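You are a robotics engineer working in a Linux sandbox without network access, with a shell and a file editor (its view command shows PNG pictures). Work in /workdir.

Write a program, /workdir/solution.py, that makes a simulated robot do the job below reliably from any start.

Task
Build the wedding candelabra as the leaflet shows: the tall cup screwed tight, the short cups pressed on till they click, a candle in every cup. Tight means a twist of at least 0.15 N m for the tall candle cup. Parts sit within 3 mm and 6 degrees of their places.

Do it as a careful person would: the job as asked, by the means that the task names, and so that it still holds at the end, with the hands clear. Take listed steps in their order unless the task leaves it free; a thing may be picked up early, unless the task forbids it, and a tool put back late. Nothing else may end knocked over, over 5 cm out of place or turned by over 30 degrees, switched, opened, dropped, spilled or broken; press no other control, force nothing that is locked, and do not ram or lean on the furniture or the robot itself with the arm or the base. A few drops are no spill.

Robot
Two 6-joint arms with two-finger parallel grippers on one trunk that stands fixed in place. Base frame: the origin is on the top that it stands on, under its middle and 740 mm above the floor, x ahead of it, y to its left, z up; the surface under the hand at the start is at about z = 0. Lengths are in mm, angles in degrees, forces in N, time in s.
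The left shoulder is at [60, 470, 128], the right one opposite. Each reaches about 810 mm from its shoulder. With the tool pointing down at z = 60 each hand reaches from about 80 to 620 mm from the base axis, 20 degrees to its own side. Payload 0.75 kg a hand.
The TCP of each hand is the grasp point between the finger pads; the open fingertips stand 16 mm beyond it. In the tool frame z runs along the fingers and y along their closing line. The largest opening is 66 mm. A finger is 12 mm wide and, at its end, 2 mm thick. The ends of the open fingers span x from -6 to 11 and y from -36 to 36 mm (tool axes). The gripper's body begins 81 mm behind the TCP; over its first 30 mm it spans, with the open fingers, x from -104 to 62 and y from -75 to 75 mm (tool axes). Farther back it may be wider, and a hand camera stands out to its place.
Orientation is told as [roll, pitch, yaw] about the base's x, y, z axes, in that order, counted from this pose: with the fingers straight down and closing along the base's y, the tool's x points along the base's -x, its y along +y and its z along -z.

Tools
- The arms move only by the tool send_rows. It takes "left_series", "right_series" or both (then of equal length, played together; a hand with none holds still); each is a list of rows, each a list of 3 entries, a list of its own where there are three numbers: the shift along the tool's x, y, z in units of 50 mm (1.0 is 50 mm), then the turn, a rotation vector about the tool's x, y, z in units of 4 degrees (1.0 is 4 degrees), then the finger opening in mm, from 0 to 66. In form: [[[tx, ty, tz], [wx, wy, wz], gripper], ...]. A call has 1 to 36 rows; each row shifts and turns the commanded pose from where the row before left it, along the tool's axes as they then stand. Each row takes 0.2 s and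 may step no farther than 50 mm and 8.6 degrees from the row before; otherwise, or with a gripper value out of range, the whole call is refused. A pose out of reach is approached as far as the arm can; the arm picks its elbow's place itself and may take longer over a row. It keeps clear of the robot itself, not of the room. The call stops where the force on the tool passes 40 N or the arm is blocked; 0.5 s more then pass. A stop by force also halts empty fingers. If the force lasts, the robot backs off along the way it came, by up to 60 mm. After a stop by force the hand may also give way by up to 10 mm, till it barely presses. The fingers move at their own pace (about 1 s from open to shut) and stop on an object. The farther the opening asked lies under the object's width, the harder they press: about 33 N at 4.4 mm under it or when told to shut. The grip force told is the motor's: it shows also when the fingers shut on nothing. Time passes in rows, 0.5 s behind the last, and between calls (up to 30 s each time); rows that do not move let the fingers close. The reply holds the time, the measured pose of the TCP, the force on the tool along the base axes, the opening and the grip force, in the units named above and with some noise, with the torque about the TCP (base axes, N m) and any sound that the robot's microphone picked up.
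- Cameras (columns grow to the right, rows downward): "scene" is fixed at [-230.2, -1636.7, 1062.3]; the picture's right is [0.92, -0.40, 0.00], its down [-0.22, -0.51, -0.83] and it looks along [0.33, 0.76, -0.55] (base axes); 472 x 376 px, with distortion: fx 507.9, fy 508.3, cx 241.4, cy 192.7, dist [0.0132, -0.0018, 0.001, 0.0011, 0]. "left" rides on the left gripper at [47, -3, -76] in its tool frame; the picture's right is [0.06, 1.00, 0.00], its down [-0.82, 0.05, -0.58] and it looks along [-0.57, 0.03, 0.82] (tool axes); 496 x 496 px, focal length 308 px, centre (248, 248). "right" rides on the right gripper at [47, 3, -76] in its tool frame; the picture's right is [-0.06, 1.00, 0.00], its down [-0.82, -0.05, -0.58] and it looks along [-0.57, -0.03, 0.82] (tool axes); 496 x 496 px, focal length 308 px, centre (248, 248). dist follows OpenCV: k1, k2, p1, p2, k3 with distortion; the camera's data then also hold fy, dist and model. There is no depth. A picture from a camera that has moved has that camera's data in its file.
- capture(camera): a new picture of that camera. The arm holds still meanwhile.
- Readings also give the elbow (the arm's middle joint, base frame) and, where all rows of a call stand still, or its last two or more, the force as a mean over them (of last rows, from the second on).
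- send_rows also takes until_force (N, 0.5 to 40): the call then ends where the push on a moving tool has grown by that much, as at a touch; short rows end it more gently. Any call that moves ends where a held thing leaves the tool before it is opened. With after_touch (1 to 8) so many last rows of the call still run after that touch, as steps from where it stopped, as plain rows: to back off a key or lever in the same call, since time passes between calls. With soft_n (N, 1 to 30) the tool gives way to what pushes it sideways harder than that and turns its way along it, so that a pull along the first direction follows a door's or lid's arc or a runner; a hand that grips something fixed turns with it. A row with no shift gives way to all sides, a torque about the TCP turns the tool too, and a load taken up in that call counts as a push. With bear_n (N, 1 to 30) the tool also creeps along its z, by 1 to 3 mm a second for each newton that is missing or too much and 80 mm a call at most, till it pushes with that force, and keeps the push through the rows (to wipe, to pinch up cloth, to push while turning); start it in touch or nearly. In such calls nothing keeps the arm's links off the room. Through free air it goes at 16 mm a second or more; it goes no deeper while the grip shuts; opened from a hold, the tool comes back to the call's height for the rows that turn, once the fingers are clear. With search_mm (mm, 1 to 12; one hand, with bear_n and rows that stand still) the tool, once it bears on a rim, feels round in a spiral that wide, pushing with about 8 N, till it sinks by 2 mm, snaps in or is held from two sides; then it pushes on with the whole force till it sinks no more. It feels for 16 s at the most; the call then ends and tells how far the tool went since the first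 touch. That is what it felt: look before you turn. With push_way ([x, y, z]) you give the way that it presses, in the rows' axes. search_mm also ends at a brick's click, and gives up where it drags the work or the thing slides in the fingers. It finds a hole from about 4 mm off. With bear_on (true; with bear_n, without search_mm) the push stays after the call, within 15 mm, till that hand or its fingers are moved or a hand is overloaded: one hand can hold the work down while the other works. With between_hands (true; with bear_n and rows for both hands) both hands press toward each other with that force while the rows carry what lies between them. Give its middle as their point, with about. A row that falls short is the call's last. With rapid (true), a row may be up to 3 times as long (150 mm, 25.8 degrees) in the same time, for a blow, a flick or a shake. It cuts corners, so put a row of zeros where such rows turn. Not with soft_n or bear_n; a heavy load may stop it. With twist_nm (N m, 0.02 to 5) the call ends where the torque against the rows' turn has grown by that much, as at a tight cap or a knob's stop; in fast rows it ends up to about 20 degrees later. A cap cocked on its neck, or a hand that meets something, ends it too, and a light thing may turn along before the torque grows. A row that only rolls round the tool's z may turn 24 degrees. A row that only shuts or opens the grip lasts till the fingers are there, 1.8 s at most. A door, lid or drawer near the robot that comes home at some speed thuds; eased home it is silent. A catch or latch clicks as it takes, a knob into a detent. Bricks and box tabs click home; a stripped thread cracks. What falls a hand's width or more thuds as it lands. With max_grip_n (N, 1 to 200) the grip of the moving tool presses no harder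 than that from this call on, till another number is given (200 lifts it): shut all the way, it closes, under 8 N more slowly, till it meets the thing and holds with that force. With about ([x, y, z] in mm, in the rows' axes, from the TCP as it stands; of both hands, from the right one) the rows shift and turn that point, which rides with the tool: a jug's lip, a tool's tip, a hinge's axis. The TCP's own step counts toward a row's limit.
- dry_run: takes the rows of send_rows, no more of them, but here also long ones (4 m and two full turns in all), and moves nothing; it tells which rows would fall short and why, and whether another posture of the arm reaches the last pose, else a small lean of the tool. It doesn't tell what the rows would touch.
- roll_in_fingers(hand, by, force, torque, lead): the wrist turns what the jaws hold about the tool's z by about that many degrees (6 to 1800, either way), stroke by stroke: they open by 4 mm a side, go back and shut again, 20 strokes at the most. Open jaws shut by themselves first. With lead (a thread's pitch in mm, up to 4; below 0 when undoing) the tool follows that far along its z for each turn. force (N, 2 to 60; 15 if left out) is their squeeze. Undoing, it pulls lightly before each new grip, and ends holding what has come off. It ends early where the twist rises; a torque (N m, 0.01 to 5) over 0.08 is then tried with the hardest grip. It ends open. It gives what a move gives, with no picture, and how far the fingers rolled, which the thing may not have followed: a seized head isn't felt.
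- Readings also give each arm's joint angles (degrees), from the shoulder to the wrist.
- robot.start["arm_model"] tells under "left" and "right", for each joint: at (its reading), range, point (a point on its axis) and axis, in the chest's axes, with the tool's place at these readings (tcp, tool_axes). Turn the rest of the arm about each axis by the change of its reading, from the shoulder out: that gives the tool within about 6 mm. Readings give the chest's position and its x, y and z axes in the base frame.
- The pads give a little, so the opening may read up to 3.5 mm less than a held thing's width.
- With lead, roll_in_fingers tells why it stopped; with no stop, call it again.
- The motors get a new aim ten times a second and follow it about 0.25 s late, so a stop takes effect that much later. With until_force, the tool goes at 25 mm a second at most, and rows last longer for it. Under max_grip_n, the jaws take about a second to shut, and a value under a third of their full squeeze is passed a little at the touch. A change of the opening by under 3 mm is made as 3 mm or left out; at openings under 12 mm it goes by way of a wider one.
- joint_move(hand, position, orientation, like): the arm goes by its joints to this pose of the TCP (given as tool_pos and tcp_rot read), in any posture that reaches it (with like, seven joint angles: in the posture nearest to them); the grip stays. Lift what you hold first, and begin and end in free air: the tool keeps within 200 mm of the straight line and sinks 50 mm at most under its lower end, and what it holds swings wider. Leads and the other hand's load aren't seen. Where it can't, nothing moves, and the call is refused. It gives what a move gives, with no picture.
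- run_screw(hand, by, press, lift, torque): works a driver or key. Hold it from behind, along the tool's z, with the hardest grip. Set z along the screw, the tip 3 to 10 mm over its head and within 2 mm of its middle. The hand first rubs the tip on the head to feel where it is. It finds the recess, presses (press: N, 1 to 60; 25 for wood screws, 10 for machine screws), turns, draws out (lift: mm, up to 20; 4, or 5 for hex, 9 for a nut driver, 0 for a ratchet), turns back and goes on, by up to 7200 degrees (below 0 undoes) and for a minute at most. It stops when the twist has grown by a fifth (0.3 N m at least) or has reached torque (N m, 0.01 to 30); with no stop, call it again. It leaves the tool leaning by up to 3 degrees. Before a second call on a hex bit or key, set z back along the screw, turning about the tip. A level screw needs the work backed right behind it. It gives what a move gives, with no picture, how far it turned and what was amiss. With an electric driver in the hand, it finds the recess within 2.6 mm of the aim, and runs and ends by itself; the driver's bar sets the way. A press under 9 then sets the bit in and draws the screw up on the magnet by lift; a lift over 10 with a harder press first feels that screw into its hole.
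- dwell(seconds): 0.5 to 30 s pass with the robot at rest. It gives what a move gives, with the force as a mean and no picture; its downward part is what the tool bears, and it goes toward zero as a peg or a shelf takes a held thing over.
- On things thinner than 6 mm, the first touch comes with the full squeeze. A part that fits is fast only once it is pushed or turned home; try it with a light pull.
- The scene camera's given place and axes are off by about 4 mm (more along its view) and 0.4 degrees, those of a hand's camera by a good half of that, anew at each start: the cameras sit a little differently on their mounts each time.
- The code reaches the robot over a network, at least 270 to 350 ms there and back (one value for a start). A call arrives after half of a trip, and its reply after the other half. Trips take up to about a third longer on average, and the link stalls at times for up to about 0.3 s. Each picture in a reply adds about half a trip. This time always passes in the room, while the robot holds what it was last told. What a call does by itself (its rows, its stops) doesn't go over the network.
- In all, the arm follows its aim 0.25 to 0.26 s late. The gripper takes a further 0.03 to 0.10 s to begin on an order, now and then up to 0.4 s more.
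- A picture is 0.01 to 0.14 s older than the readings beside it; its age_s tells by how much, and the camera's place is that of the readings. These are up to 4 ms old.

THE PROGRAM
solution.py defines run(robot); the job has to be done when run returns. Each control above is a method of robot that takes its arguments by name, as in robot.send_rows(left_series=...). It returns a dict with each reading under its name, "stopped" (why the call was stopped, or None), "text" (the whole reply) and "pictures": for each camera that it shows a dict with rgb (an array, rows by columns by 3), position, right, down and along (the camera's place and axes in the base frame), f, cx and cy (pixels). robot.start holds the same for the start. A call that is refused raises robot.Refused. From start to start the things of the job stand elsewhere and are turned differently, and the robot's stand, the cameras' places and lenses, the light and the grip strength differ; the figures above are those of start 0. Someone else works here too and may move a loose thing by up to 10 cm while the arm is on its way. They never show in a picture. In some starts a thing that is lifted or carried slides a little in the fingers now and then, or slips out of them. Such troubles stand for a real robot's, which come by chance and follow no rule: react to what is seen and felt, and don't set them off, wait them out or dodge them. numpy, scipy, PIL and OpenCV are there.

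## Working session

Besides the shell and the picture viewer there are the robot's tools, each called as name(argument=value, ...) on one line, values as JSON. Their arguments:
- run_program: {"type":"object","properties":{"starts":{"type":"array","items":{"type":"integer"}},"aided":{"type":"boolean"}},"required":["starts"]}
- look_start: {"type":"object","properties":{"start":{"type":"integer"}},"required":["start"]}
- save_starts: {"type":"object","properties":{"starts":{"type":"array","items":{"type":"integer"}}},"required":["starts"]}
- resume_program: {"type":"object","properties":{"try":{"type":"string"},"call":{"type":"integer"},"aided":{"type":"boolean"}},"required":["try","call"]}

Start 0 reads:
clock: 0.0
left_tool_pos: [396.6, 470.4, 260.5]
left_tcp_rot: [0.0, 0.6, -0.1]
left_contact_force: [0.3, 0.7, -0.3]
left_moment: [-0.04, -0.02, -0.01]
left_finger_gap: 66.0
left_finger_force: 0.1
left_joint angles: [-0.1, -3.7, 0.0, 88.2, 0.0, 96.1, -0.2]
left_elbow: [99.9, 470.0, 431.2]
right_tool_pos: [336.4, -457.4, 265.3]
right_tcp_rot: [-0.1, 0.5, 0.0]
right_contact_force: [0.0, 0.9, 0.6]
right_moment: [0.01, -0.02, -0.01]
right_finger_gap: 66.0
right_finger_force: 0.1
right_joint angles: [2.7, -15.0, 0.0, 98.9, -0.1, 96.6, 2.6]
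right_elbow: [40.1, -471.0, 433.0]
chest position: [0.1, 0.1, 128.1]
chest axes: [[1.0, 0.0, 0.0], [0.0, 1.0, 0.0], [0.0, 0.0, 1.0]]
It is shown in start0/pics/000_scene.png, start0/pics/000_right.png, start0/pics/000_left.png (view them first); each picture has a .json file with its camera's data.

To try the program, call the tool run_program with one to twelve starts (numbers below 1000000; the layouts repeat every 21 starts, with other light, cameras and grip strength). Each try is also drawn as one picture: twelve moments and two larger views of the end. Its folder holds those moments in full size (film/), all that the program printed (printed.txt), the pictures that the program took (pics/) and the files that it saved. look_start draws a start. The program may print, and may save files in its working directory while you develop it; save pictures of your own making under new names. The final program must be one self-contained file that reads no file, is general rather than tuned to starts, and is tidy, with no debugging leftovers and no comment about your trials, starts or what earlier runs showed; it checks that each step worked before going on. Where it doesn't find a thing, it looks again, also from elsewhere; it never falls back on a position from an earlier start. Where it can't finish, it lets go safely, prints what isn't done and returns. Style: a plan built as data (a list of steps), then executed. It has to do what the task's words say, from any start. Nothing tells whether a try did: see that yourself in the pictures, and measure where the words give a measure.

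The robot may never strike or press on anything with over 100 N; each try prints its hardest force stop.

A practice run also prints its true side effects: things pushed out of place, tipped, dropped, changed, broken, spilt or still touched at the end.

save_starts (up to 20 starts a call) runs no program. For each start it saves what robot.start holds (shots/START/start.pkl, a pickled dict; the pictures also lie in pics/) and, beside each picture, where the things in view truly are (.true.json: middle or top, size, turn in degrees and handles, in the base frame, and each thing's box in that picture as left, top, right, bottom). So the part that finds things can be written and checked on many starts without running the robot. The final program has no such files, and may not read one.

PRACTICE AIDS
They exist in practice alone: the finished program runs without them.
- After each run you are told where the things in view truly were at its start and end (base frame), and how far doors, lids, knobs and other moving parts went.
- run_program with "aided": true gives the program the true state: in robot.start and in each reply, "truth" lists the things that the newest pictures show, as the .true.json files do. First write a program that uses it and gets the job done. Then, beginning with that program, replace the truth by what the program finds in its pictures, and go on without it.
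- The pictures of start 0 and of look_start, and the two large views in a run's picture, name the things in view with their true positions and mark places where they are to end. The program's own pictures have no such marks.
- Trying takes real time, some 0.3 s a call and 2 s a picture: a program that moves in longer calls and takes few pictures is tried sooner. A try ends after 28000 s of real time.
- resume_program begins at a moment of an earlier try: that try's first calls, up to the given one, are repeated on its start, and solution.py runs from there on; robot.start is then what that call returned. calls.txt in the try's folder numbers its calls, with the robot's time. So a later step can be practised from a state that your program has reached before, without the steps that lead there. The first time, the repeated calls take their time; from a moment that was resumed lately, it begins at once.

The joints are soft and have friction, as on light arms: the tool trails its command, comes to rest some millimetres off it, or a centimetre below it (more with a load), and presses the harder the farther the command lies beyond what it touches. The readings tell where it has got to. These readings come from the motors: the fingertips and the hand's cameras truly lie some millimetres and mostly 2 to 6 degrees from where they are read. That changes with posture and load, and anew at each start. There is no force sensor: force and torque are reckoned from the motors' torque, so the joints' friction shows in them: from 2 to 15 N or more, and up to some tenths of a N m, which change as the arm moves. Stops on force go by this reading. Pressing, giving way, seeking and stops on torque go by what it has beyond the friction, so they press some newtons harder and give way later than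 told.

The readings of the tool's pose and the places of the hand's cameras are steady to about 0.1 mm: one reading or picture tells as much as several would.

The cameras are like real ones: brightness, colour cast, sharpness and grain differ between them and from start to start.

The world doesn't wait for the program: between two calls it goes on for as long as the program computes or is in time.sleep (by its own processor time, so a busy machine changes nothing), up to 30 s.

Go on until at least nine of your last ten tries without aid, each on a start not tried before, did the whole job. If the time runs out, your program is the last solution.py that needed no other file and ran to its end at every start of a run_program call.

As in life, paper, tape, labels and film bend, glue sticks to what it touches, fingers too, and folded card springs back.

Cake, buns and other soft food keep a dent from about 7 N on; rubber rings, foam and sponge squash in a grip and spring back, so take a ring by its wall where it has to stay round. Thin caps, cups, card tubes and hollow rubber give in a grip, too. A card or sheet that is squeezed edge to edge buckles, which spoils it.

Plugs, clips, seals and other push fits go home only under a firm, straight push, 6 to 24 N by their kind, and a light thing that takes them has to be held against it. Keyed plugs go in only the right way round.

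```bash
cd /workdir; ls -laR . | head -50; nproc; free -g; python3 -c "import cv2, numpy, scipy; print(cv2.__version__, numpy.__version__, scipy.__version__)"; cat start0/pics/*.json
```

```text
.:
total 16
drwxr-xr-x  4 agent agent 4096 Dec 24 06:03 .
drwxr-xr-x 22 root  root  4096 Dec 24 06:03 ..
drwxr-xr-x  2 agent agent 4096 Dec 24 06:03 pics
drwxr-xr-x  3 agent agent 4096 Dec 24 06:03 start0

./pics:
total 8
drwxr-xr-x 2 agent agent 4096 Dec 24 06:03 .
drwxr-xr-x 4 agent agent 4096 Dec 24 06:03 ..

./start0:
total 12
drwxr-xr-x 3 agent agent 4096 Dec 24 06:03 .
drwxr-xr-x 4 agent agent 4096 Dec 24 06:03 ..
drwxr-xr-x 2 agent agent 4096 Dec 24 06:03 pics

./start0/pics:
total 884
drwxr-xr-x 2 agent agent   4096 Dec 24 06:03 .
drwxr-xr-x 3 agent agent   4096 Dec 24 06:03 ..
-rw-r--r-- 1 agent agent    194 Jan  1  1970 000_left.json
-rw-r--r-- 1 agent agent 281452 Jan  1  1970 000_left.png
-rw-r--r-- 1 agent agent    196 Jan  1  1970 000_right.json
-rw-r--r-- 1 agent agent 339634 Jan  1  1970 000_right.png
-rw-r--r-- 1 agent agent    272 Jan  1  1970 000_scene.json
-rw-r--r-- 1 agent agent 261862 Jan  1  1970 000_scene.png
2
               total        used        free      shared  buff/cache   available
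Mem:               3           0           3           0           0           3
Swap:              0           0           0
4.12.0 2.3.5 1.16.1
{"position": [350.3, 467.9, 336.5], "right": [-0.0588, 0.9983, 0.0009], "down": [0.8224, 0.0479, 0.5668], "along": [0.5658, 0.0341, -0.8238], "f": 308.2, "cx": 248.0, "cy": 248.0, "age_s": 0.05}{"position": [289.5, -454.3, 341.8], "right": [0.0592, 0.9982, -0.0016], "down": [0.8216, -0.0477, 0.5681], "along": [0.567, -0.0349, -0.823], "f": 308.2, "cx": 248.0, "cy": 248.0, "age_s": 0.037}{"position": [-230.2, -1636.7, 1062.3], "right": [0.9178, -0.397, 0.0], "down": [-0.22, -0.5085, -0.8325], "along": [0.3305, 0.764, -0.5541], "f": 507.9, "cx": 241.4, "cy": 192.7, "fy": 508.3, "dist": [0.0132, -0.0018, 0.001, 0.0011, 0], "model": "radial", "age_s": 0.083}
```

View /workdir/start0/pics/000_scene.png

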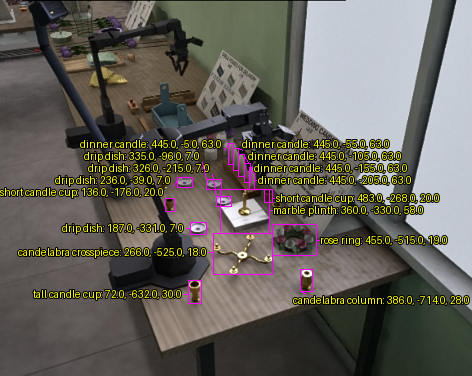

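View /workdir/start0/pics/000_right.png

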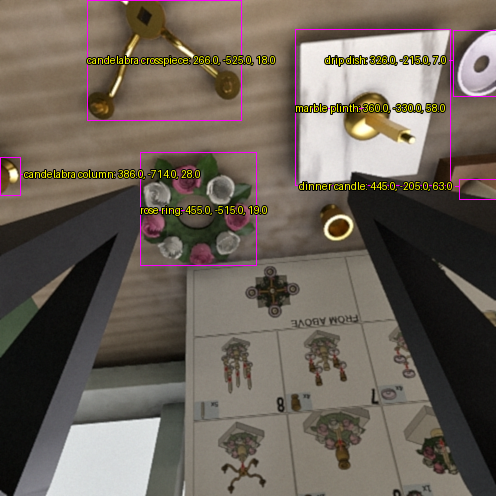

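View /workdir/start0/pics/000_left.png

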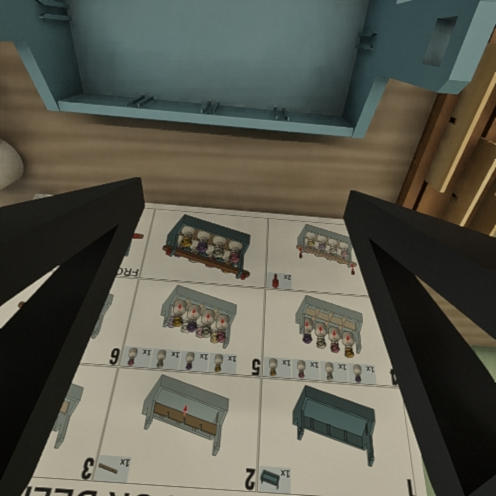

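save_starts(starts=[0,1,2,3,4,5,6,7,8,9,10,11,12,13,14,15,16,17,18,19])

```text
shots/0: start.pkl, pics/000_scene.true.json, pics/000_right.true.json, pics/000_left.true.json
shots/1: start.pkl, pics/000_scene.true.json, pics/000_right.true.json, pics/000_left.true.json
shots/2: start.pkl, pics/000_scene.true.json, pics/000_right.true.json, pics/000_left.true.json
shots/3: start.pkl, pics/000_scene.true.json, pics/000_right.true.json, pics/000_left.true.json
shots/4: start.pkl, pics/000_scene.true.json, pics/000_right.true.json, pics/000_left.true.json
shots/5: start.pkl, pics/000_scene.true.json, pics/000_right.true.json, pics/000_left.true.json
shots/6: start.pkl, pics/000_scene.true.json, pics/000_right.true.json, pics/000_left.true.json
shots/7: start.pkl, pics/000_scene.true.json, pics/000_right.true.json, pics/000_left.true.json
shots/8: start.pkl, pics/000_scene.true.json, pics/000_right.true.json, pics/000_left.true.json
shots/9: start.pkl, pics/000_scene.true.json, pics/000_right.true.json, pics/000_left.true.json
shots/10: start.pkl, pics/000_scene.true.json, pics/000_right.true.json, pics/000_left.true.json
shots/11: start.pkl, pics/000_scene.true.json, pics/000_right.true.json, pics/000_left.true.json
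shots/12: start.pkl, pics/000_scene.true.json, pics/000_right.true.json, pics/000_left.true.json
shots/13: start.pkl, pics/000_scene.true.json, pics/000_right.true.json, pics/000_left.true.json
shots/14: start.pkl, pics/000_scene.true.json, pics/000_right.true.json, pics/000_left.true.json
shots/15: start.pkl, pics/000_scene.true.json, pics/000_right.true.json, pics/000_left.true.json
shots/16: start.pkl, pics/000_scene.true.json, pics/000_right.true.json, pics/000_left.true.json
shots/17: start.pkl, pics/000_scene.true.json, pics/000_right.true.json, pics/000_left.true.json
shots/18: start.pkl, pics/000_scene.true.json, pics/000_right.true.json, pics/000_left.true.json
shots/19: start.pkl, pics/000_scene.true.json, pics/000_right.true.json, pics/000_left.true.json
```

look_start(start=1)

```text
clock: 0.0
left_tool_pos: [315.1, 162.5, 269.0]
left_tcp_rot: [0.5, 0.4, -0.1]
left_contact_force: [0.5, -0.4, -0.6]
left_moment: [0.02, 0.03, -0.02]
left_finger_gap: 66.0
left_finger_force: 0.0
left_joint angles: [50.3, 9.2, 0.0, 70.4, 0.0, 101.1, 50.3]
left_elbow: [128.0, 388.4, 415.0]
right_tool_pos: [330.8, -126.3, 218.7]
right_tcp_rot: [-0.5, 0.3, 0.0]
right_contact_force: [0.3, 0.3, -0.1]
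right_moment: [-0.01, 0.0, 0.03]
right_finger_gap: 66.0
right_finger_force: 0.0
right_joint angles: [51.8, 16.1, 0.0, 70.4, 0.0, 94.1, 51.7]
right_elbow: [147.0, -360.0, 400.1]
chest position: [0.2, -0.0, 128.1]
chest axes: [[1.0, -0.0004, 0.0], [0.0004, 1.0, 0.0], [0.0, 0.0, 1.0]]
pictures: runs/002_start1/pics/000_scene.png, runs/002_start1/pics/000_right.png, runs/002_start1/pics/000_left.png
```

```bash
cd /workdir; cat shots/0/pics/000_scene.true.json; echo; cat shots/0/pics/000_right.true.json; echo; python3 -c "
import pickle
d=pickle.load(open('shots/0/start.pkl','rb'))
for k,v in d.items():
    if k=='pictures':
        for c,p in v.items(): print(c,{a:(b if a!='rgb' else b.shape) for a,b in p.items()})
    else: print(k, v)
"
```

```text
{"time_s": 0.0, "things": [{"name": "marble plinth", "centre": [360.0, -330.0, 58.0], "size": [130.0, 130.0, 116.0], "yaw": -90.0, "tilt": 0, "foot_top_z": [0.0, 117.0], "box": [220, 189, 269, 233]}, {"name": "rose ring", "centre": [455.0, -515.0, 19.0], "size": [140.0, 140.0, 39.0], "yaw": -90.0, "tilt": 0, "foot_top_z": [0.0, 39.0], "box": [272, 224, 316, 255]}, {"name": "candelabra column", "centre": [386.0, -714.0, 28.0], "size": [33.0, 31.0, 56.0], "yaw": -175.0, "tilt": 0, "foot_top_z": [0.0, 56.0], "box": [300, 269, 312, 291]}, {"name": "candelabra crosspiece", "centre": [266.0, -525.0, 18.0], "size": [194.0, 194.0, 39.0], "yaw": -42.0, "tilt": 0, "foot_top_z": [-1.0, 38.0], "box": [213, 233, 272, 274]}, {"name": "drip dish", "centre": [326.0, -215.0, 7.0], "size": [54.0, 54.0, 13.0], "yaw": -122.0, "tilt": 0, "foot_top_z": [0.0, 13.0], "box": [216, 196, 231, 206]}, {"name": "drip dish", "centre": [236.0, -39.0, 7.0], "size": [54.0, 54.0, 13.0], "yaw": 98.0, "tilt": 0, "foot_top_z": [0.0, 13.0], "box": [177, 177, 192,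 187]}, {"name": "drip dish", "centre": [335.0, -96.0, 7.0], "size": [54.0, 54.0, 13.0], "yaw": -129.0, "tilt": 0, "foot_top_z": [0.0, 13.0], "box": [206, 179, 221, 189]}, {"name": "drip dish", "centre": [187.0, -331.0, 7.0], "size": [54.0, 54.0, 13.0], "yaw": 112.0, "tilt": 0, "foot_top_z": [0.0, 13.0], "box": [190, 222, 206, 234]}, {"name": "dinner candle", "centre": [445.0, -205.0, 63.0], "size": [21.0, 21.0, 110.0], "yaw": -90.0, "tilt": 0, "foot_top_z": [8.0, 118.0], "box": [249, 167, 254, 189]}, {"name": "dinner candle", "centre": [445.0, -155.0, 63.0], "size": [21.0, 21.0, 110.0], "yaw": -90.0, "tilt": 0, "foot_top_z": [8.0, 118.0], "box": [244, 163, 250, 182]}, {"name": "dinner candle", "centre": [445.0, -105.0, 63.0], "size": [21.0, 21.0, 110.0], "yaw": -90.0, "tilt": 0, "foot_top_z": [8.0, 118.0], "box": [238, 154, 244, 176]}, {"name": "dinner candle", "centre": [445.0, -55.0, 63.0], "size": [21.0, 21.0, 110.0], "yaw": -90.0, "tilt": 0, "foot_top_z": [8.0, 118.0], "box": [233, 148, 238, 170]}, {"name": "dinner candle", "centre": [445.0, -5.0, 63.0], "size": [21.0, 21.0, 110.0], "yaw": -90.0, "tilt": 0, "foot_top_z": [8.0, 118.0], "box": [228, 143, 233, 164]}, {"name": "tall candle cup", "centre": [72.0, -632.0, 30.0], "size": [31.0, 29.0, 60.0], "yaw": 158.0, "tilt": 0, "foot_top_z": [0.0, 60.0], "box": [188, 280, 201, 303]}, {"name": "short candle cup", "centre": [136.0, -176.0, 20.0], "size": [31.0, 29.0, 39.0], "yaw": -161.0, "tilt": 0, "foot_top_z": [0.0, 39.0], "box": [165, 198, 174, 211]}, {"name": "short candle cup", "centre": [483.0, -268.0, 20.0], "size": [31.0, 29.0, 39.0], "yaw": -6.0, "tilt": 0, "foot_top_z": [0.0, 39.0], "box": [264, 189, 272, 202]}]}
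{"time_s": 0.0, "things": [{"name": "marble plinth", "centre": [360.0, -330.0, 58.0], "size": [130.0, 130.0, 116.0], "yaw": -90.0, "tilt": 0, "foot_top_z": [0.0, 117.0], "box": [295, 29, 450, 185]}, {"name": "rose ring", "centre": [455.0, -515.0, 19.0], "size": [140.0, 140.0, 39.0], "yaw": -90.0, "tilt": 0, "foot_top_z": [0.0, 39.0], "box": [140, 152, 256, 265]}, {"name": "candelabra column", "centre": [386.0, -714.0, 28.0], "size": [33.0, 31.0, 56.0], "yaw": -175.0, "tilt": 0, "foot_top_z": [0.0, 56.0], "box": [0, 157, 20, 195]}, {"name": "candelabra crosspiece", "centre": [266.0, -525.0, 18.0], "size": [194.0, 194.0, 39.0], "yaw": -42.0, "tilt": 0, "foot_top_z": [-1.0, 38.0], "box": [87, 0, 241, 120]}, {"name": "drip dish", "centre": [326.0, -215.0, 7.0], "size": [54.0, 54.0, 13.0], "yaw": -122.0, "tilt": 0, "foot_top_z": [0.0, 13.0], "box": [453, 30, 496, 96]}, {"name": "drip dish", "centre": [236.0, -39.0, 7.0], "size": [54.0, 54.0, 13.0], "yaw": 98.0, "tilt": 0, "foot_top_z": [0.0, 13.0]}, {"name": "drip dish", "centre": [335.0, -96.0, 7.0], "size": [54.0, 54.0, 13.0], "yaw": -129.0, "tilt": 0, "foot_top_z": [0.0, 13.0]}, {"name": "drip dish", "centre": [187.0, -331.0, 7.0], "size": [54.0, 54.0, 13.0], "yaw": 112.0, "tilt": 0, "foot_top_z": [0.0, 13.0]}, {"name": "dinner candle", "centre": [445.0, -205.0, 63.0], "size": [21.0, 21.0, 110.0], "yaw": -90.0, "tilt": 0, "foot_top_z": [8.0, 118.0], "box": [459, 179, 496, 199]}, {"name": "dinner candle", "centre": [445.0, -155.0, 63.0], "size": [21.0, 21.0, 110.0], "yaw": -90.0, "tilt": 0, "foot_top_z": [8.0, 118.0]}, {"name": "dinner candle", "centre": [445.0, -105.0, 63.0], "size": [21.0, 21.0, 110.0], "yaw": -90.0, "tilt": 0, "foot_top_z": [8.0, 118.0]}, {"name": "dinner candle", "centre": [445.0, -55.0, 63.0], "size":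 [21.0, 21.0, 110.0], "yaw": -90.0, "tilt": 0, "foot_top_z": [8.0, 118.0]}, {"name": "dinner candle", "centre": [445.0, -5.0, 63.0], "size": [21.0, 21.0, 110.0], "yaw": -90.0, "tilt": 0, "foot_top_z": [8.0, 118.0]}, {"name": "tall candle cup", "centre": [72.0, -632.0, 30.0], "size": [31.0, 29.0, 60.0], "yaw": 158.0, "tilt": 0, "foot_top_z": [0.0, 60.0]}, {"name": "short candle cup", "centre": [136.0, -176.0, 20.0], "size": [31.0, 29.0, 39.0], "yaw": -161.0, "tilt": 0, "foot_top_z": [0.0, 39.0]}, {"name": "short candle cup", "centre": [483.0, -268.0, 20.0], "size": [31.0, 29.0, 39.0], "yaw": -6.0, "tilt": 0, "foot_top_z": [0.0, 39.0]}]}
stopped None
text clock: 0.0
left_tool_pos: [396.6, 470.4, 260.5]
left_tcp_rot: [0.0, 0.6, -0.1]
left_contact_force: [0.3, 0.7, -0.3]
left_moment: [-0.04, -0.02, -0.01]
left_finger_gap: 66.0
left_finger_force: 0.1
left_joint angles: [-0.1, -3.7, 0.0, 88.2, 0.0, 96.1, -0.2]
left_elbow: [99.9, 470.0, 431.2]
right_tool_pos: [336.4, -457.4, 265.3]
right_tcp_rot: [-0.1, 0.5, 0.0]
right_contact_force: [0.0, 0.9, 0.6]
right_moment: [0.01, -0.02, -0.01]
right_finger_gap: 66.0
right_finger_force: 0.1
right_joint angles: [2.7, -15.0, 0.0, 98.9, -0.1, 96.6, 2.6]
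right_elbow: [40.1, -471.0, 433.0]
chest position: [0.1, 0.1, 128.1]
chest axes: [[1.0, 0.0, 0.0], [0.0, 1.0, 0.0], [0.0, 0.0, 1.0]]
clock 0.0
left_tool_pos [396.6, 470.4, 260.5]
left_tcp_rot [0.0, 0.6, -0.1]
left_contact_force [0.3, 0.7, -0.3]
left_moment [-0.04, -0.02, -0.01]
left_finger_gap 66.0
left_finger_force 0.1
left_joint angles [-0.1, -3.7, 0.0, 88.2, 0.0, 96.1, -0.2]
left_elbow [99.9, 470.0, 431.2]
right_tool_pos [336.4, -457.4, 265.3]
right_tcp_rot [-0.1, 0.5, 0.0]
right_contact_force [0.0, 0.9, 0.6]
right_moment [0.01, -0.02, -0.01]
right_finger_gap 66.0
right_finger_force 0.1
right_joint angles [2.7, -15.0, 0.0, 98.9, -0.1, 96.6, 2.6]
right_elbow [40.1, -471.0, 433.0]
chest position [0.1, 0.1, 128.1]
chest axes [[1.0, 0.0, 0.0], [0.0, 1.0, 0.0], [0.0, 0.0, 1.0]]
scene {'position': array([ -230.2, -1636.7,  1062.3]), 'right': array([ 0.9178, -0.397 ,  0.    ]), 'down': array([-0.22  , -0.5085, -0.8325]), 'along': array([ 0.3305,  0.764 , -0.5541]), 'f': 507.9, 'cx': 241.4, 'cy': 192.7, 'fy': 508.3, 'dist': array([ 0.0132, -0.0018,  0.001 ,  0.0011,  0.    ]), 'model': 'radial', 'age_s': 0.083, 'rgb': (376, 472, 3)}
right {'position': array([ 289.5, -454.3,  341.8]), 'right': array([ 0.0592,  0.9982, -0.0016]), 'down': array([ 0.8216, -0.0477,  0.5681]), 'along': array([ 0.567 , -0.0349, -0.823 ]), 'f': 308.2, 'cx': 248.0, 'cy': 248.0, 'age_s': 0.037, 'rgb': (496, 496, 3)}
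left {'position': array([350.3, 467.9, 336.5]), 'right': array([-5.880e-02,  9.983e-01,  9.000e-04]), 'down': array([0.8224, 0.0479, 0.5668]), 'along': array([ 0.5658,  0.0341, -0.8238]), 'f': 308.2, 'cx': 248.0, 'cy': 248.0, 'age_s': 0.05, 'rgb': (496, 496, 3)}
arm_model {'left': {'at': [-0.1, -3.7, 0.0, 88.18, 0.02, 96.13, -0.23], 'range': [[-175.0, 175.0], [-104.0, 70.0], [0.0, 0.0], [2.0, 178.0], [-175.0, 175.0], [-105.0, 126.0], [-175.0, 175.0]], 'point': [[60.0, 470.0, -48.0], [60.0, 470.0, 0.0], [60.0, 470.0, 0.0], [100.1, 470.1, 303.3], [299.1, 470.4, 322.5], [398.7, 470.6, 332.1], [397.6, 470.5, 227.3]], 'axis': [[0.0, 0.0, -1.0], [-0.0017, 1.0, 0.0], [0.0, 0.0, 0.0], [-0.0017, 1.0, 0.0], [-0.9954, -0.0017, -0.0961], [-0.0017, 1.0, -0.0004], [0.0107, 0.0004, 0.9999]], 'slides': [False, False, False, False, False, False, False], 'tcp': [396.6, 470.5, 132.4], 'tool_axes': [[-0.9999, 0.0017, 0.0099], [0.0016, 1.0, -0.0004], [-0.0099, -0.0004, -1.0]]}, 'right': {'at': [2.68, -14.96, 0.0, 98.89, -0.09, 96.6, 2.6], 'range': [[-175.0, 175.0], [-104.0, 70.0], [0.0, 0.0], [2.0, 178.0], [-175.0, 175.0], [-105.0, 126.0], [-175.0, 175.0]], 'point': [[60.0, -470.0, -48.0], [60.0, -470.0, 0.0], [60.0, -470.0, 0.0], [40.1, -470.9, 305.2], [238.8, -461.6, 326.4], [338.1, -457.0, 336.9], [337.2, -457.2, 232.2]], 'axis': [[0.0, 0.0, 1.0], [-0.0467, 0.9989, 0.0], [0.0, 0.0, 0.0], [-0.0467, 0.9989, 0.0], [0.9933, 0.0464, 0.1056], [-0.0465, 0.9989, -0.0016], [-0.0092, -0.002, -1.0]], 'slides': [False, False, False, False, False, False, False], 'tcp': [336.4, -457.4, 137.2], 'tool_axes': [[-1.0, -0.0004, 0.0084], [-0.0004, 1.0, -0.002], [-0.0084, -0.002, -1.0]]}}
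```

View /workdir/runs/002_start1/pics/000_scene.png

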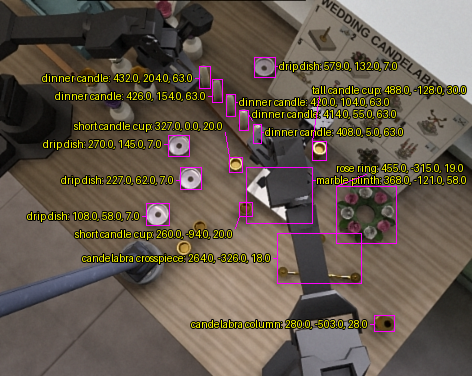

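```bash
cd /workdir; mkdir -p view; cat > mont.py <<'E'
import pickle,sys,numpy as np,cv2
def mont(ims,cols,name,scale=1):
    h=max(i.shape[0] for i in ims);w=max(i.shape[1] for i in ims)
    rows=(len(ims)+cols-1)//cols
    M=np.zeros((rows*h,cols*w,3),np.uint8)
    for k,i in enumerate(ims):
        M[k//cols*h:k//cols*h+i.shape[0],k%cols*w:k%cols*w+i.shape[1]]=i
    if scale!=1: M=cv2.resize(M,None,fx=scale,fy=scale,interpolation=cv2.INTER_CUBIC)
    cv2.imwrite(name,M[:,:,::-1])
if __name__=='__main__':
    for cam in ['scene','right']:
      for part in range(2):
        ims=[]
        for s in range(part*10,part*10+10):
            d=pickle.load(open(f'shots/{s}/start.pkl','rb'))
            im=d['pictures'][cam]['rgb'].copy()
            cv2.putText(im,str(s),(5,20),0,0.7,(255,255,0),2)
            ims.append(im)
        mont(ims,4,f'view/{cam}{part}.png')
E
python3 mont.py; python3 - <<'E'
import json,pickle,numpy as np
for s in range(20):
    d=pickle.load(open(f'/workdir/shots/{s}/start.pkl','rb'))
    T={}
    for c in ['scene','right','left']:
        for t in json.load(open(f'/workdir/shots/{s}/pics/000_{c}.true.json'))['things']:
            T[(t['name'],tuple(t['centre']))]=t
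    print(s,'L',d['left_tool_pos'],'R',d['right_tool_pos'],'cam',d['pictures']['scene']['position'],d['pictures']['scene']['f'],d['pictures']['scene']['rgb'].shape,d['pictures']['right']['f'],d['pictures']['right']['rgb'].shape, d['arm_model']['right']['point'][0])
    by={}
    for (n,c),t in T.items(): by.setdefault(n,[]).append((int(c[0]),int(c[1]),int(t['yaw'])) if n in('marble plinth','candelabra crosspiece','rose ring') else (int(c[0]),int(c[1])))
    print('   ',{k.split()[0]+k.split()[-1][:4]:v for k,v in by.items()})
E
```

```text
0 L [396.6, 470.4, 260.5] R [336.4, -457.4, 265.3] cam [ -230.2 -1636.7  1062.3] 507.9 (376, 472, 3) 308.2 (496, 496, 3) [60.0, -470.0, -48.0]
    {'marbleplin': [(360, -330, -90)], 'rosering': [(455, -515, -90)], 'candelabracolu': [(386, -714)], 'candelabracros': [(266, -525, -42)], 'dripdish': [(326, -215), (236, -39), (335, -96), (187, -331)], 'dinnercand': [(445, -205), (445, -155), (445, -105), (445, -55), (445, -5)], 'tallcup': [(72, -632)], 'shortcup': [(136, -176), (483, -268)]}
1 L [315.1, 162.5, 269.0] R [330.8, -126.3, 218.7] cam [  97.7 -234.  1093.4] 454.6 (376, 472, 3) 308.2 (496, 496, 3) [60.0, -470.0, -48.0]
    {'marbleplin': [(368, -121, -86)], 'rosering': [(455, -315, -90)], 'candelabracolu': [(280, -503)], 'candelabracros': [(264, -326, -52)], 'dripdish': [(227, 62), (108, 58), (579, 132), (270, 145)], 'dinnercand': [(408, 5), (414, 55), (420, 104), (426, 154), (432, 204)], 'tallcup': [(488, -128)], 'shortcup': [(327, 0), (260, -94)]}
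2 L [335.3, 114.2, 217.8] R [326.4, -137.8, 218.2] cam [-182.3  462.6 1220.1] 507.9 (376, 472, 3) 308.2 (496, 496, 3) [60.0, -470.0, -48.0]
    {'marbleplin': [(361, -117, -91)], 'rosering': [(447, -305, -90)], 'candelabracolu': [(420, -439)], 'candelabracros': [(234, -333, -14)], 'dripdish': [(143, -21), (162, 118), (230, -125), (358, 191)], 'dinnercand': [(476, -3), (476, 47), (476, 97), (475, 147), (475, 197)], 'tallcup': [(338, -531)], 'shortcup': [(215, -53), (489, -147)]}
3 L [347.2, 71.5, 216.9] R [294.3, -197.6, 291.0] cam [   74.1 -1018.5   718.3] 449.8 (376, 472, 3) 308.2 (496, 496, 3) [60.0, -470.0, -48.0]
    {'marbleplin': [(339, -169, -85)], 'rosering': [(455, -365, -90)], 'candelabracolu': [(441, -568)], 'candelabracros': [(256, -388, -32)], 'dripdish': [(112, -135), (217, 73), (281, -37), (548, 99)], 'dinnercand': [(421, -38), (407, 10), (393, 58), (379, 106), (365, 154)], 'tallcup': [(180, -574)], 'shortcup': [(91, -210), (486, -206)]}
4 L [320.0, 152.1, 218.4] R [326.9, -137.0, 265.9] cam [-226.   643.5  999.3] 507.9 (376, 472, 3) 308.2 (496, 496, 3) [60.0, -470.0, -48.0]
    {'marbleplin': [(360, -130, -90)], 'rosering': [(455, -315, -90)], 'candelabracolu': [(397, -509)], 'candelabracros': [(276, -319, -33)], 'dripdish': [(324, -1), (209, -90), (558, 169), (144, 127)], 'dinnercand': [(431, -3), (430, 47), (428, 97), (427, 147), (425, 197)], 'tallcup': [(193, -541)], 'shortcup': [(136, -29), (474, -158)]}
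5 L [345.0, 237.0, 252.6] R [283.6, -60.6, 272.4] cam [-163.9  525.7  781.6] 507.9 (376, 472, 3) 308.2 (496, 496, 3) [60.0, -470.0, -48.0]
    {'marbleplin': [(343, -123, -86)], 'rosering': [(455, -315, -90)], 'candelabracolu': [(285, -523)], 'candelabracros': [(264, -318, -40)], 'dripdish': [(140, 128), (209, 1), (574, 180), (465, -91)], 'dinnercand': [(442, 18), (434, 67), (426, 117), (417, 166), (409, 215)], 'tallcup': [(352, -488)], 'shortcup': [(446, -163), (238, -72)]}
6 L [289.8, 13.0, 217.0] R [382.8, -317.6, 219.0] cam [ -276.6 -1126.3  1465.6] 507.9 (376, 472, 3) 308.2 (496, 496, 3) [60.0, -470.0, -48.0]
    {'marbleplin': [(360, -230, -90)], 'rosering': [(455, -415, -90)], 'candelabracolu': [(123, -624)], 'candelabracros': [(282, -418, -47)], 'dripdish': [(200, 119), (231, -94), (332, 50)], 'dinnercand': [(476, -110), (463, -62), (451, -13), (438, 35), (425, 83)], 'tallcup': [(384, -628)], 'shortcup': [(511, -535), (203, 4), (341, -111)]}
7 L [395.7, 470.8, 204.4] R [351.3, -480.8, 307.7] cam [-124.1  457.6  992.2] 507.9 (376, 472, 3) 308.2 (496, 496, 3) [60.0, -470.0, -48.0]
    {'marbleplin': [(354, -316, -93)], 'rosering': [(455, -515, -90)], 'candelabracolu': [(175, -707)], 'candelabracros': [(278, -538, -64)], 'dripdish': [(255, -171), (258, -24), (102, -201), (41, -109)], 'dinnercand': [(468, -182), (459, -132), (450, -83), (441, -34), (433, 15)], 'tallcup': [(521, -651)], 'shortcup': [(154, -349), (227, -272)]}
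8 L [350.0, 57.0, 217.2] R [293.4, -199.0, 272.6] cam [  63.5 -969.   722. ] 400.7 (376, 472, 3) 308.2 (496, 496, 3) [60.0, -470.0, -48.0]
    {'marbleplin': [(330, -211, -90)], 'rosering': [(455, -415, -90)], 'candelabracolu': [(502, -529)], 'candelabracros': [(264, -437, -32)], 'dripdish': [(127, -114), (195, 105), (376, -93), (350, 94)], 'dinnercand': [(457, -114), (457, -64), (457, -14), (457, 36), (457, 86)], 'tallcup': [(480, -590)], 'shortcup': [(314, -8), (165, -193)]}
9 L [395.6, 469.8, 204.4] R [304.7, -395.1, 323.8] cam [ -1.3 723.2 826. ] 410.4 (376, 472, 3) 308.2 (496, 496, 3) [60.0, -470.0, -48.0]
    {'marbleplin': [(356, -319, -87)], 'rosering': [(455, -515, -90)], 'candelabracolu': [(254, -725)], 'candelabracros': [(253, -533, -58)], 'dripdish': [(63, -176), (146, 6), (169, -325), (543, -7)], 'dinnercand': [(439, -166), (433, -117), (427, -67), (421, -17), (414, 32)], 'tallcup': [(500, -634)], 'shortcup': [(465, -269), (234, -203)]}
10 L [330.6, 128.6, 239.0] R [298.6, -191.6, 296.7] cam [  84.6 -883.5  687.1] 415.6 (376, 472, 3) 308.2 (496, 496, 3) [60.0, -470.0, -48.0]
    {'marbleplin': [(353, -136, -90)], 'rosering': [(431, -338, 179)], 'candelabracolu': [(497, -457)], 'candelabracros': [(229, -359, 3)], 'dripdish': [(227, -69), (148, 57), (242, 100)], 'dinnercand': [(486, -5), (481, 45), (476, 95), (470, 145), (465, 194)], 'tallcup': [(269, -527)], 'shortcup': [(202, -180), (472, -133), (381, -29)]}
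11 L [336.9, 110.4, 217.7] R [307.6, -176.0, 267.0] cam [-143.7  428.4  769.5] 472.2 (376, 472, 3) 308.2 (496, 496, 3) [60.0, -470.0, -48.0]
    {'marbleplin': [(409, -133, -92)], 'rosering': [(429, -298, 94)], 'candelabracolu': [(224, -415)], 'candelabracros': [(212, -235, -79)], 'dripdish': [(144, 20), (155, 122), (235, 122), (319, 213)], 'dinnercand': [(460, -11), (449, 38), (438, 87), (427, 135), (417, 184)], 'tallcup': [(342, -442)], 'shortcup': [(291, -84), (88, -58)]}
12 L [319.9, 152.6, 254.5] R [318.2, -157.0, 240.8] cam [-225.5  537.2  543.9] 461.1 (376, 472, 3) 308.2 (496, 496, 3) [60.0, -470.0, -48.0]
    {'marbleplin': [(334, -128, -92)], 'rosering': [(455, -315, -90)], 'candelabracolu': [(309, -503)], 'candelabracros': [(273, -319, -47)], 'dripdish': [(264, 105), (131, -7), (552, 168), (292, 217)], 'dinnercand': [(445, -5), (445, 45), (445, 95), (445, 145), (445, 195)], 'tallcup': [(496, -448)], 'shortcup': [(218, -35), (302, 18)]}
13 L [325.9, 139.7, 250.1] R [376.8, -181.7, 218.2] cam [179.2 619.9 610.9] 423.2 (376, 472, 3) 308.2 (496, 496, 3) [60.0, -470.0, -48.0]
    {'marbleplin': [(360, -130, -90)], 'rosering': [(455, -315, -90)], 'candelabracolu': [(250, -21)], 'candelabracros': [(283, -317, -42)], 'dripdish': [(239, 61), (240, 200), (352, 101), (479, -99)], 'dinnercand': [(451, -5), (459, 44), (467, 93), (476, 143), (484, 192)], 'shortcup': [(330, -17), (380, -20), (483, -199)]}
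14 L [331.2, 126.1, 264.5] R [289.6, -204.5, 287.7] cam [-139.5  390.8  802.2] 434.1 (376, 472, 3) 308.2 (496, 496, 3) [60.0, -470.0, -48.0]
    {'marbleplin': [(369, -125, -90)], 'rosering': [(455, -315, -90)], 'candelabracolu': [(289, -522)], 'candelabracros': [(265, -317, -41)], 'dripdish': [(133, -41), (87, 76), (297, 83), (225, 196)], 'dinnercand': [(421, -11), (427, 39), (433, 88), (438, 138), (444, 188)], 'tallcup': [(347, -508)], 'shortcup': [(239, -36), (246, -139)]}
15 L [352.1, 225.9, 249.2] R [347.8, -64.8, 216.5] cam [-562.   633.5  804.5] 507.9 (376, 472, 3) 308.2 (496, 496, 3) [60.0, -470.0, -48.0]
    {'marbleplin': [(353, -116, -88)], 'rosering': [(455, -315, -90)], 'candelabracolu': [(440, -437)], 'candelabracros': [(266, -325, -43)], 'dripdish': [(199, 142), (159, -3), (178, -102), (554, 162)], 'dinnercand': [(445, -5), (445, 45), (445, 95), (445, 145), (445, 195)], 'tallcup': [(379, -501)], 'shortcup': [(292, 34), (477, -176)]}
16 L [336.0, 113.7, 255.8] R [316.2, -160.7, 257.7] cam [-234.7  426.7  807.7] 458.7 (376, 472, 3) 308.2 (496, 496, 3) [60.0, -470.0, -48.0]
    {'marbleplin': [(349, -121, -86)], 'rosering': [(455, -315, -90)], 'candelabracolu': [(467, -529)], 'candelabracros': [(263, -304, -20)], 'dripdish': [(158, -77), (139, 222), (581, 176), (252, 50)], 'dinnercand': [(418, 22), (400, 68), (382, 115), (363, 161), (345, 208)], 'tallcup': [(258, -497)], 'shortcup': [(232, -139), (484, -134)]}
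17 L [320.4, 152.4, 259.4] R [335.8, -114.4, 259.3] cam [-57.5 424.9 767.8] 391.6 (376, 472, 3) 308.2 (496, 496, 3) [60.0, -470.0, -48.0]
    {'marbleplin': [(378, -120, -87)], 'rosering': [(445, -312, -91)], 'candelabracolu': [(191, -476)], 'candelabracros': [(235, -310, -71)], 'dripdish': [(239, 64), (56, 152), (317, 4), (336, 104)], 'dinnercand': [(432, -5), (428, 45), (424, 95), (420, 145), (417, 195)], 'tallcup': [(325, -518)], 'shortcup': [(131, 4), (254, -82)]}
18 L [372.8, 190.5, 217.8] R [395.7, -469.8, 213.0] cam [-188.   424.2  754. ] 405.7 (376, 472, 3) 308.2 (496, 496, 3) [60.0, -470.0, -48.0]
    {'marbleplin': [(325, -140, -98)], 'rosering': [(345, -340, -88)], 'candelabracolu': [(444, -490)], 'candelabracros': [(105, -251, -102)], 'dripdish': [(222, 92), (33, 155), (484, 158), (193, 189)], 'dinnercand': [(361, 1), (367, 50), (373, 100), (379, 150), (385, 199)], 'tallcup': [(433, -119)], 'shortcup': [(102, -77), (261, -13)]}
19 L [395.8, 469.4, 204.0] R [281.1, -353.3, 319.7] cam [-369.9  772.1 1165.9] 507.9 (376, 472, 3) 308.2 (496, 496, 3) [60.0, -470.0, -48.0]
    {'marbleplin': [(359, -322, -91)], 'rosering': [(455, -515, -90)], 'candelabracolu': [(504, -659)], 'candelabracros': [(258, -537, -52)], 'dripdish': [(79, -126), (186, -178), (375, -183), (361, 0)], 'dinnercand': [(463, -182), (460, -132), (456, -82), (452, -32), (449, 18)], 'tallcup': [(178, -731)], 'shortcup': [(224, -266), (462, -274)]}
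```

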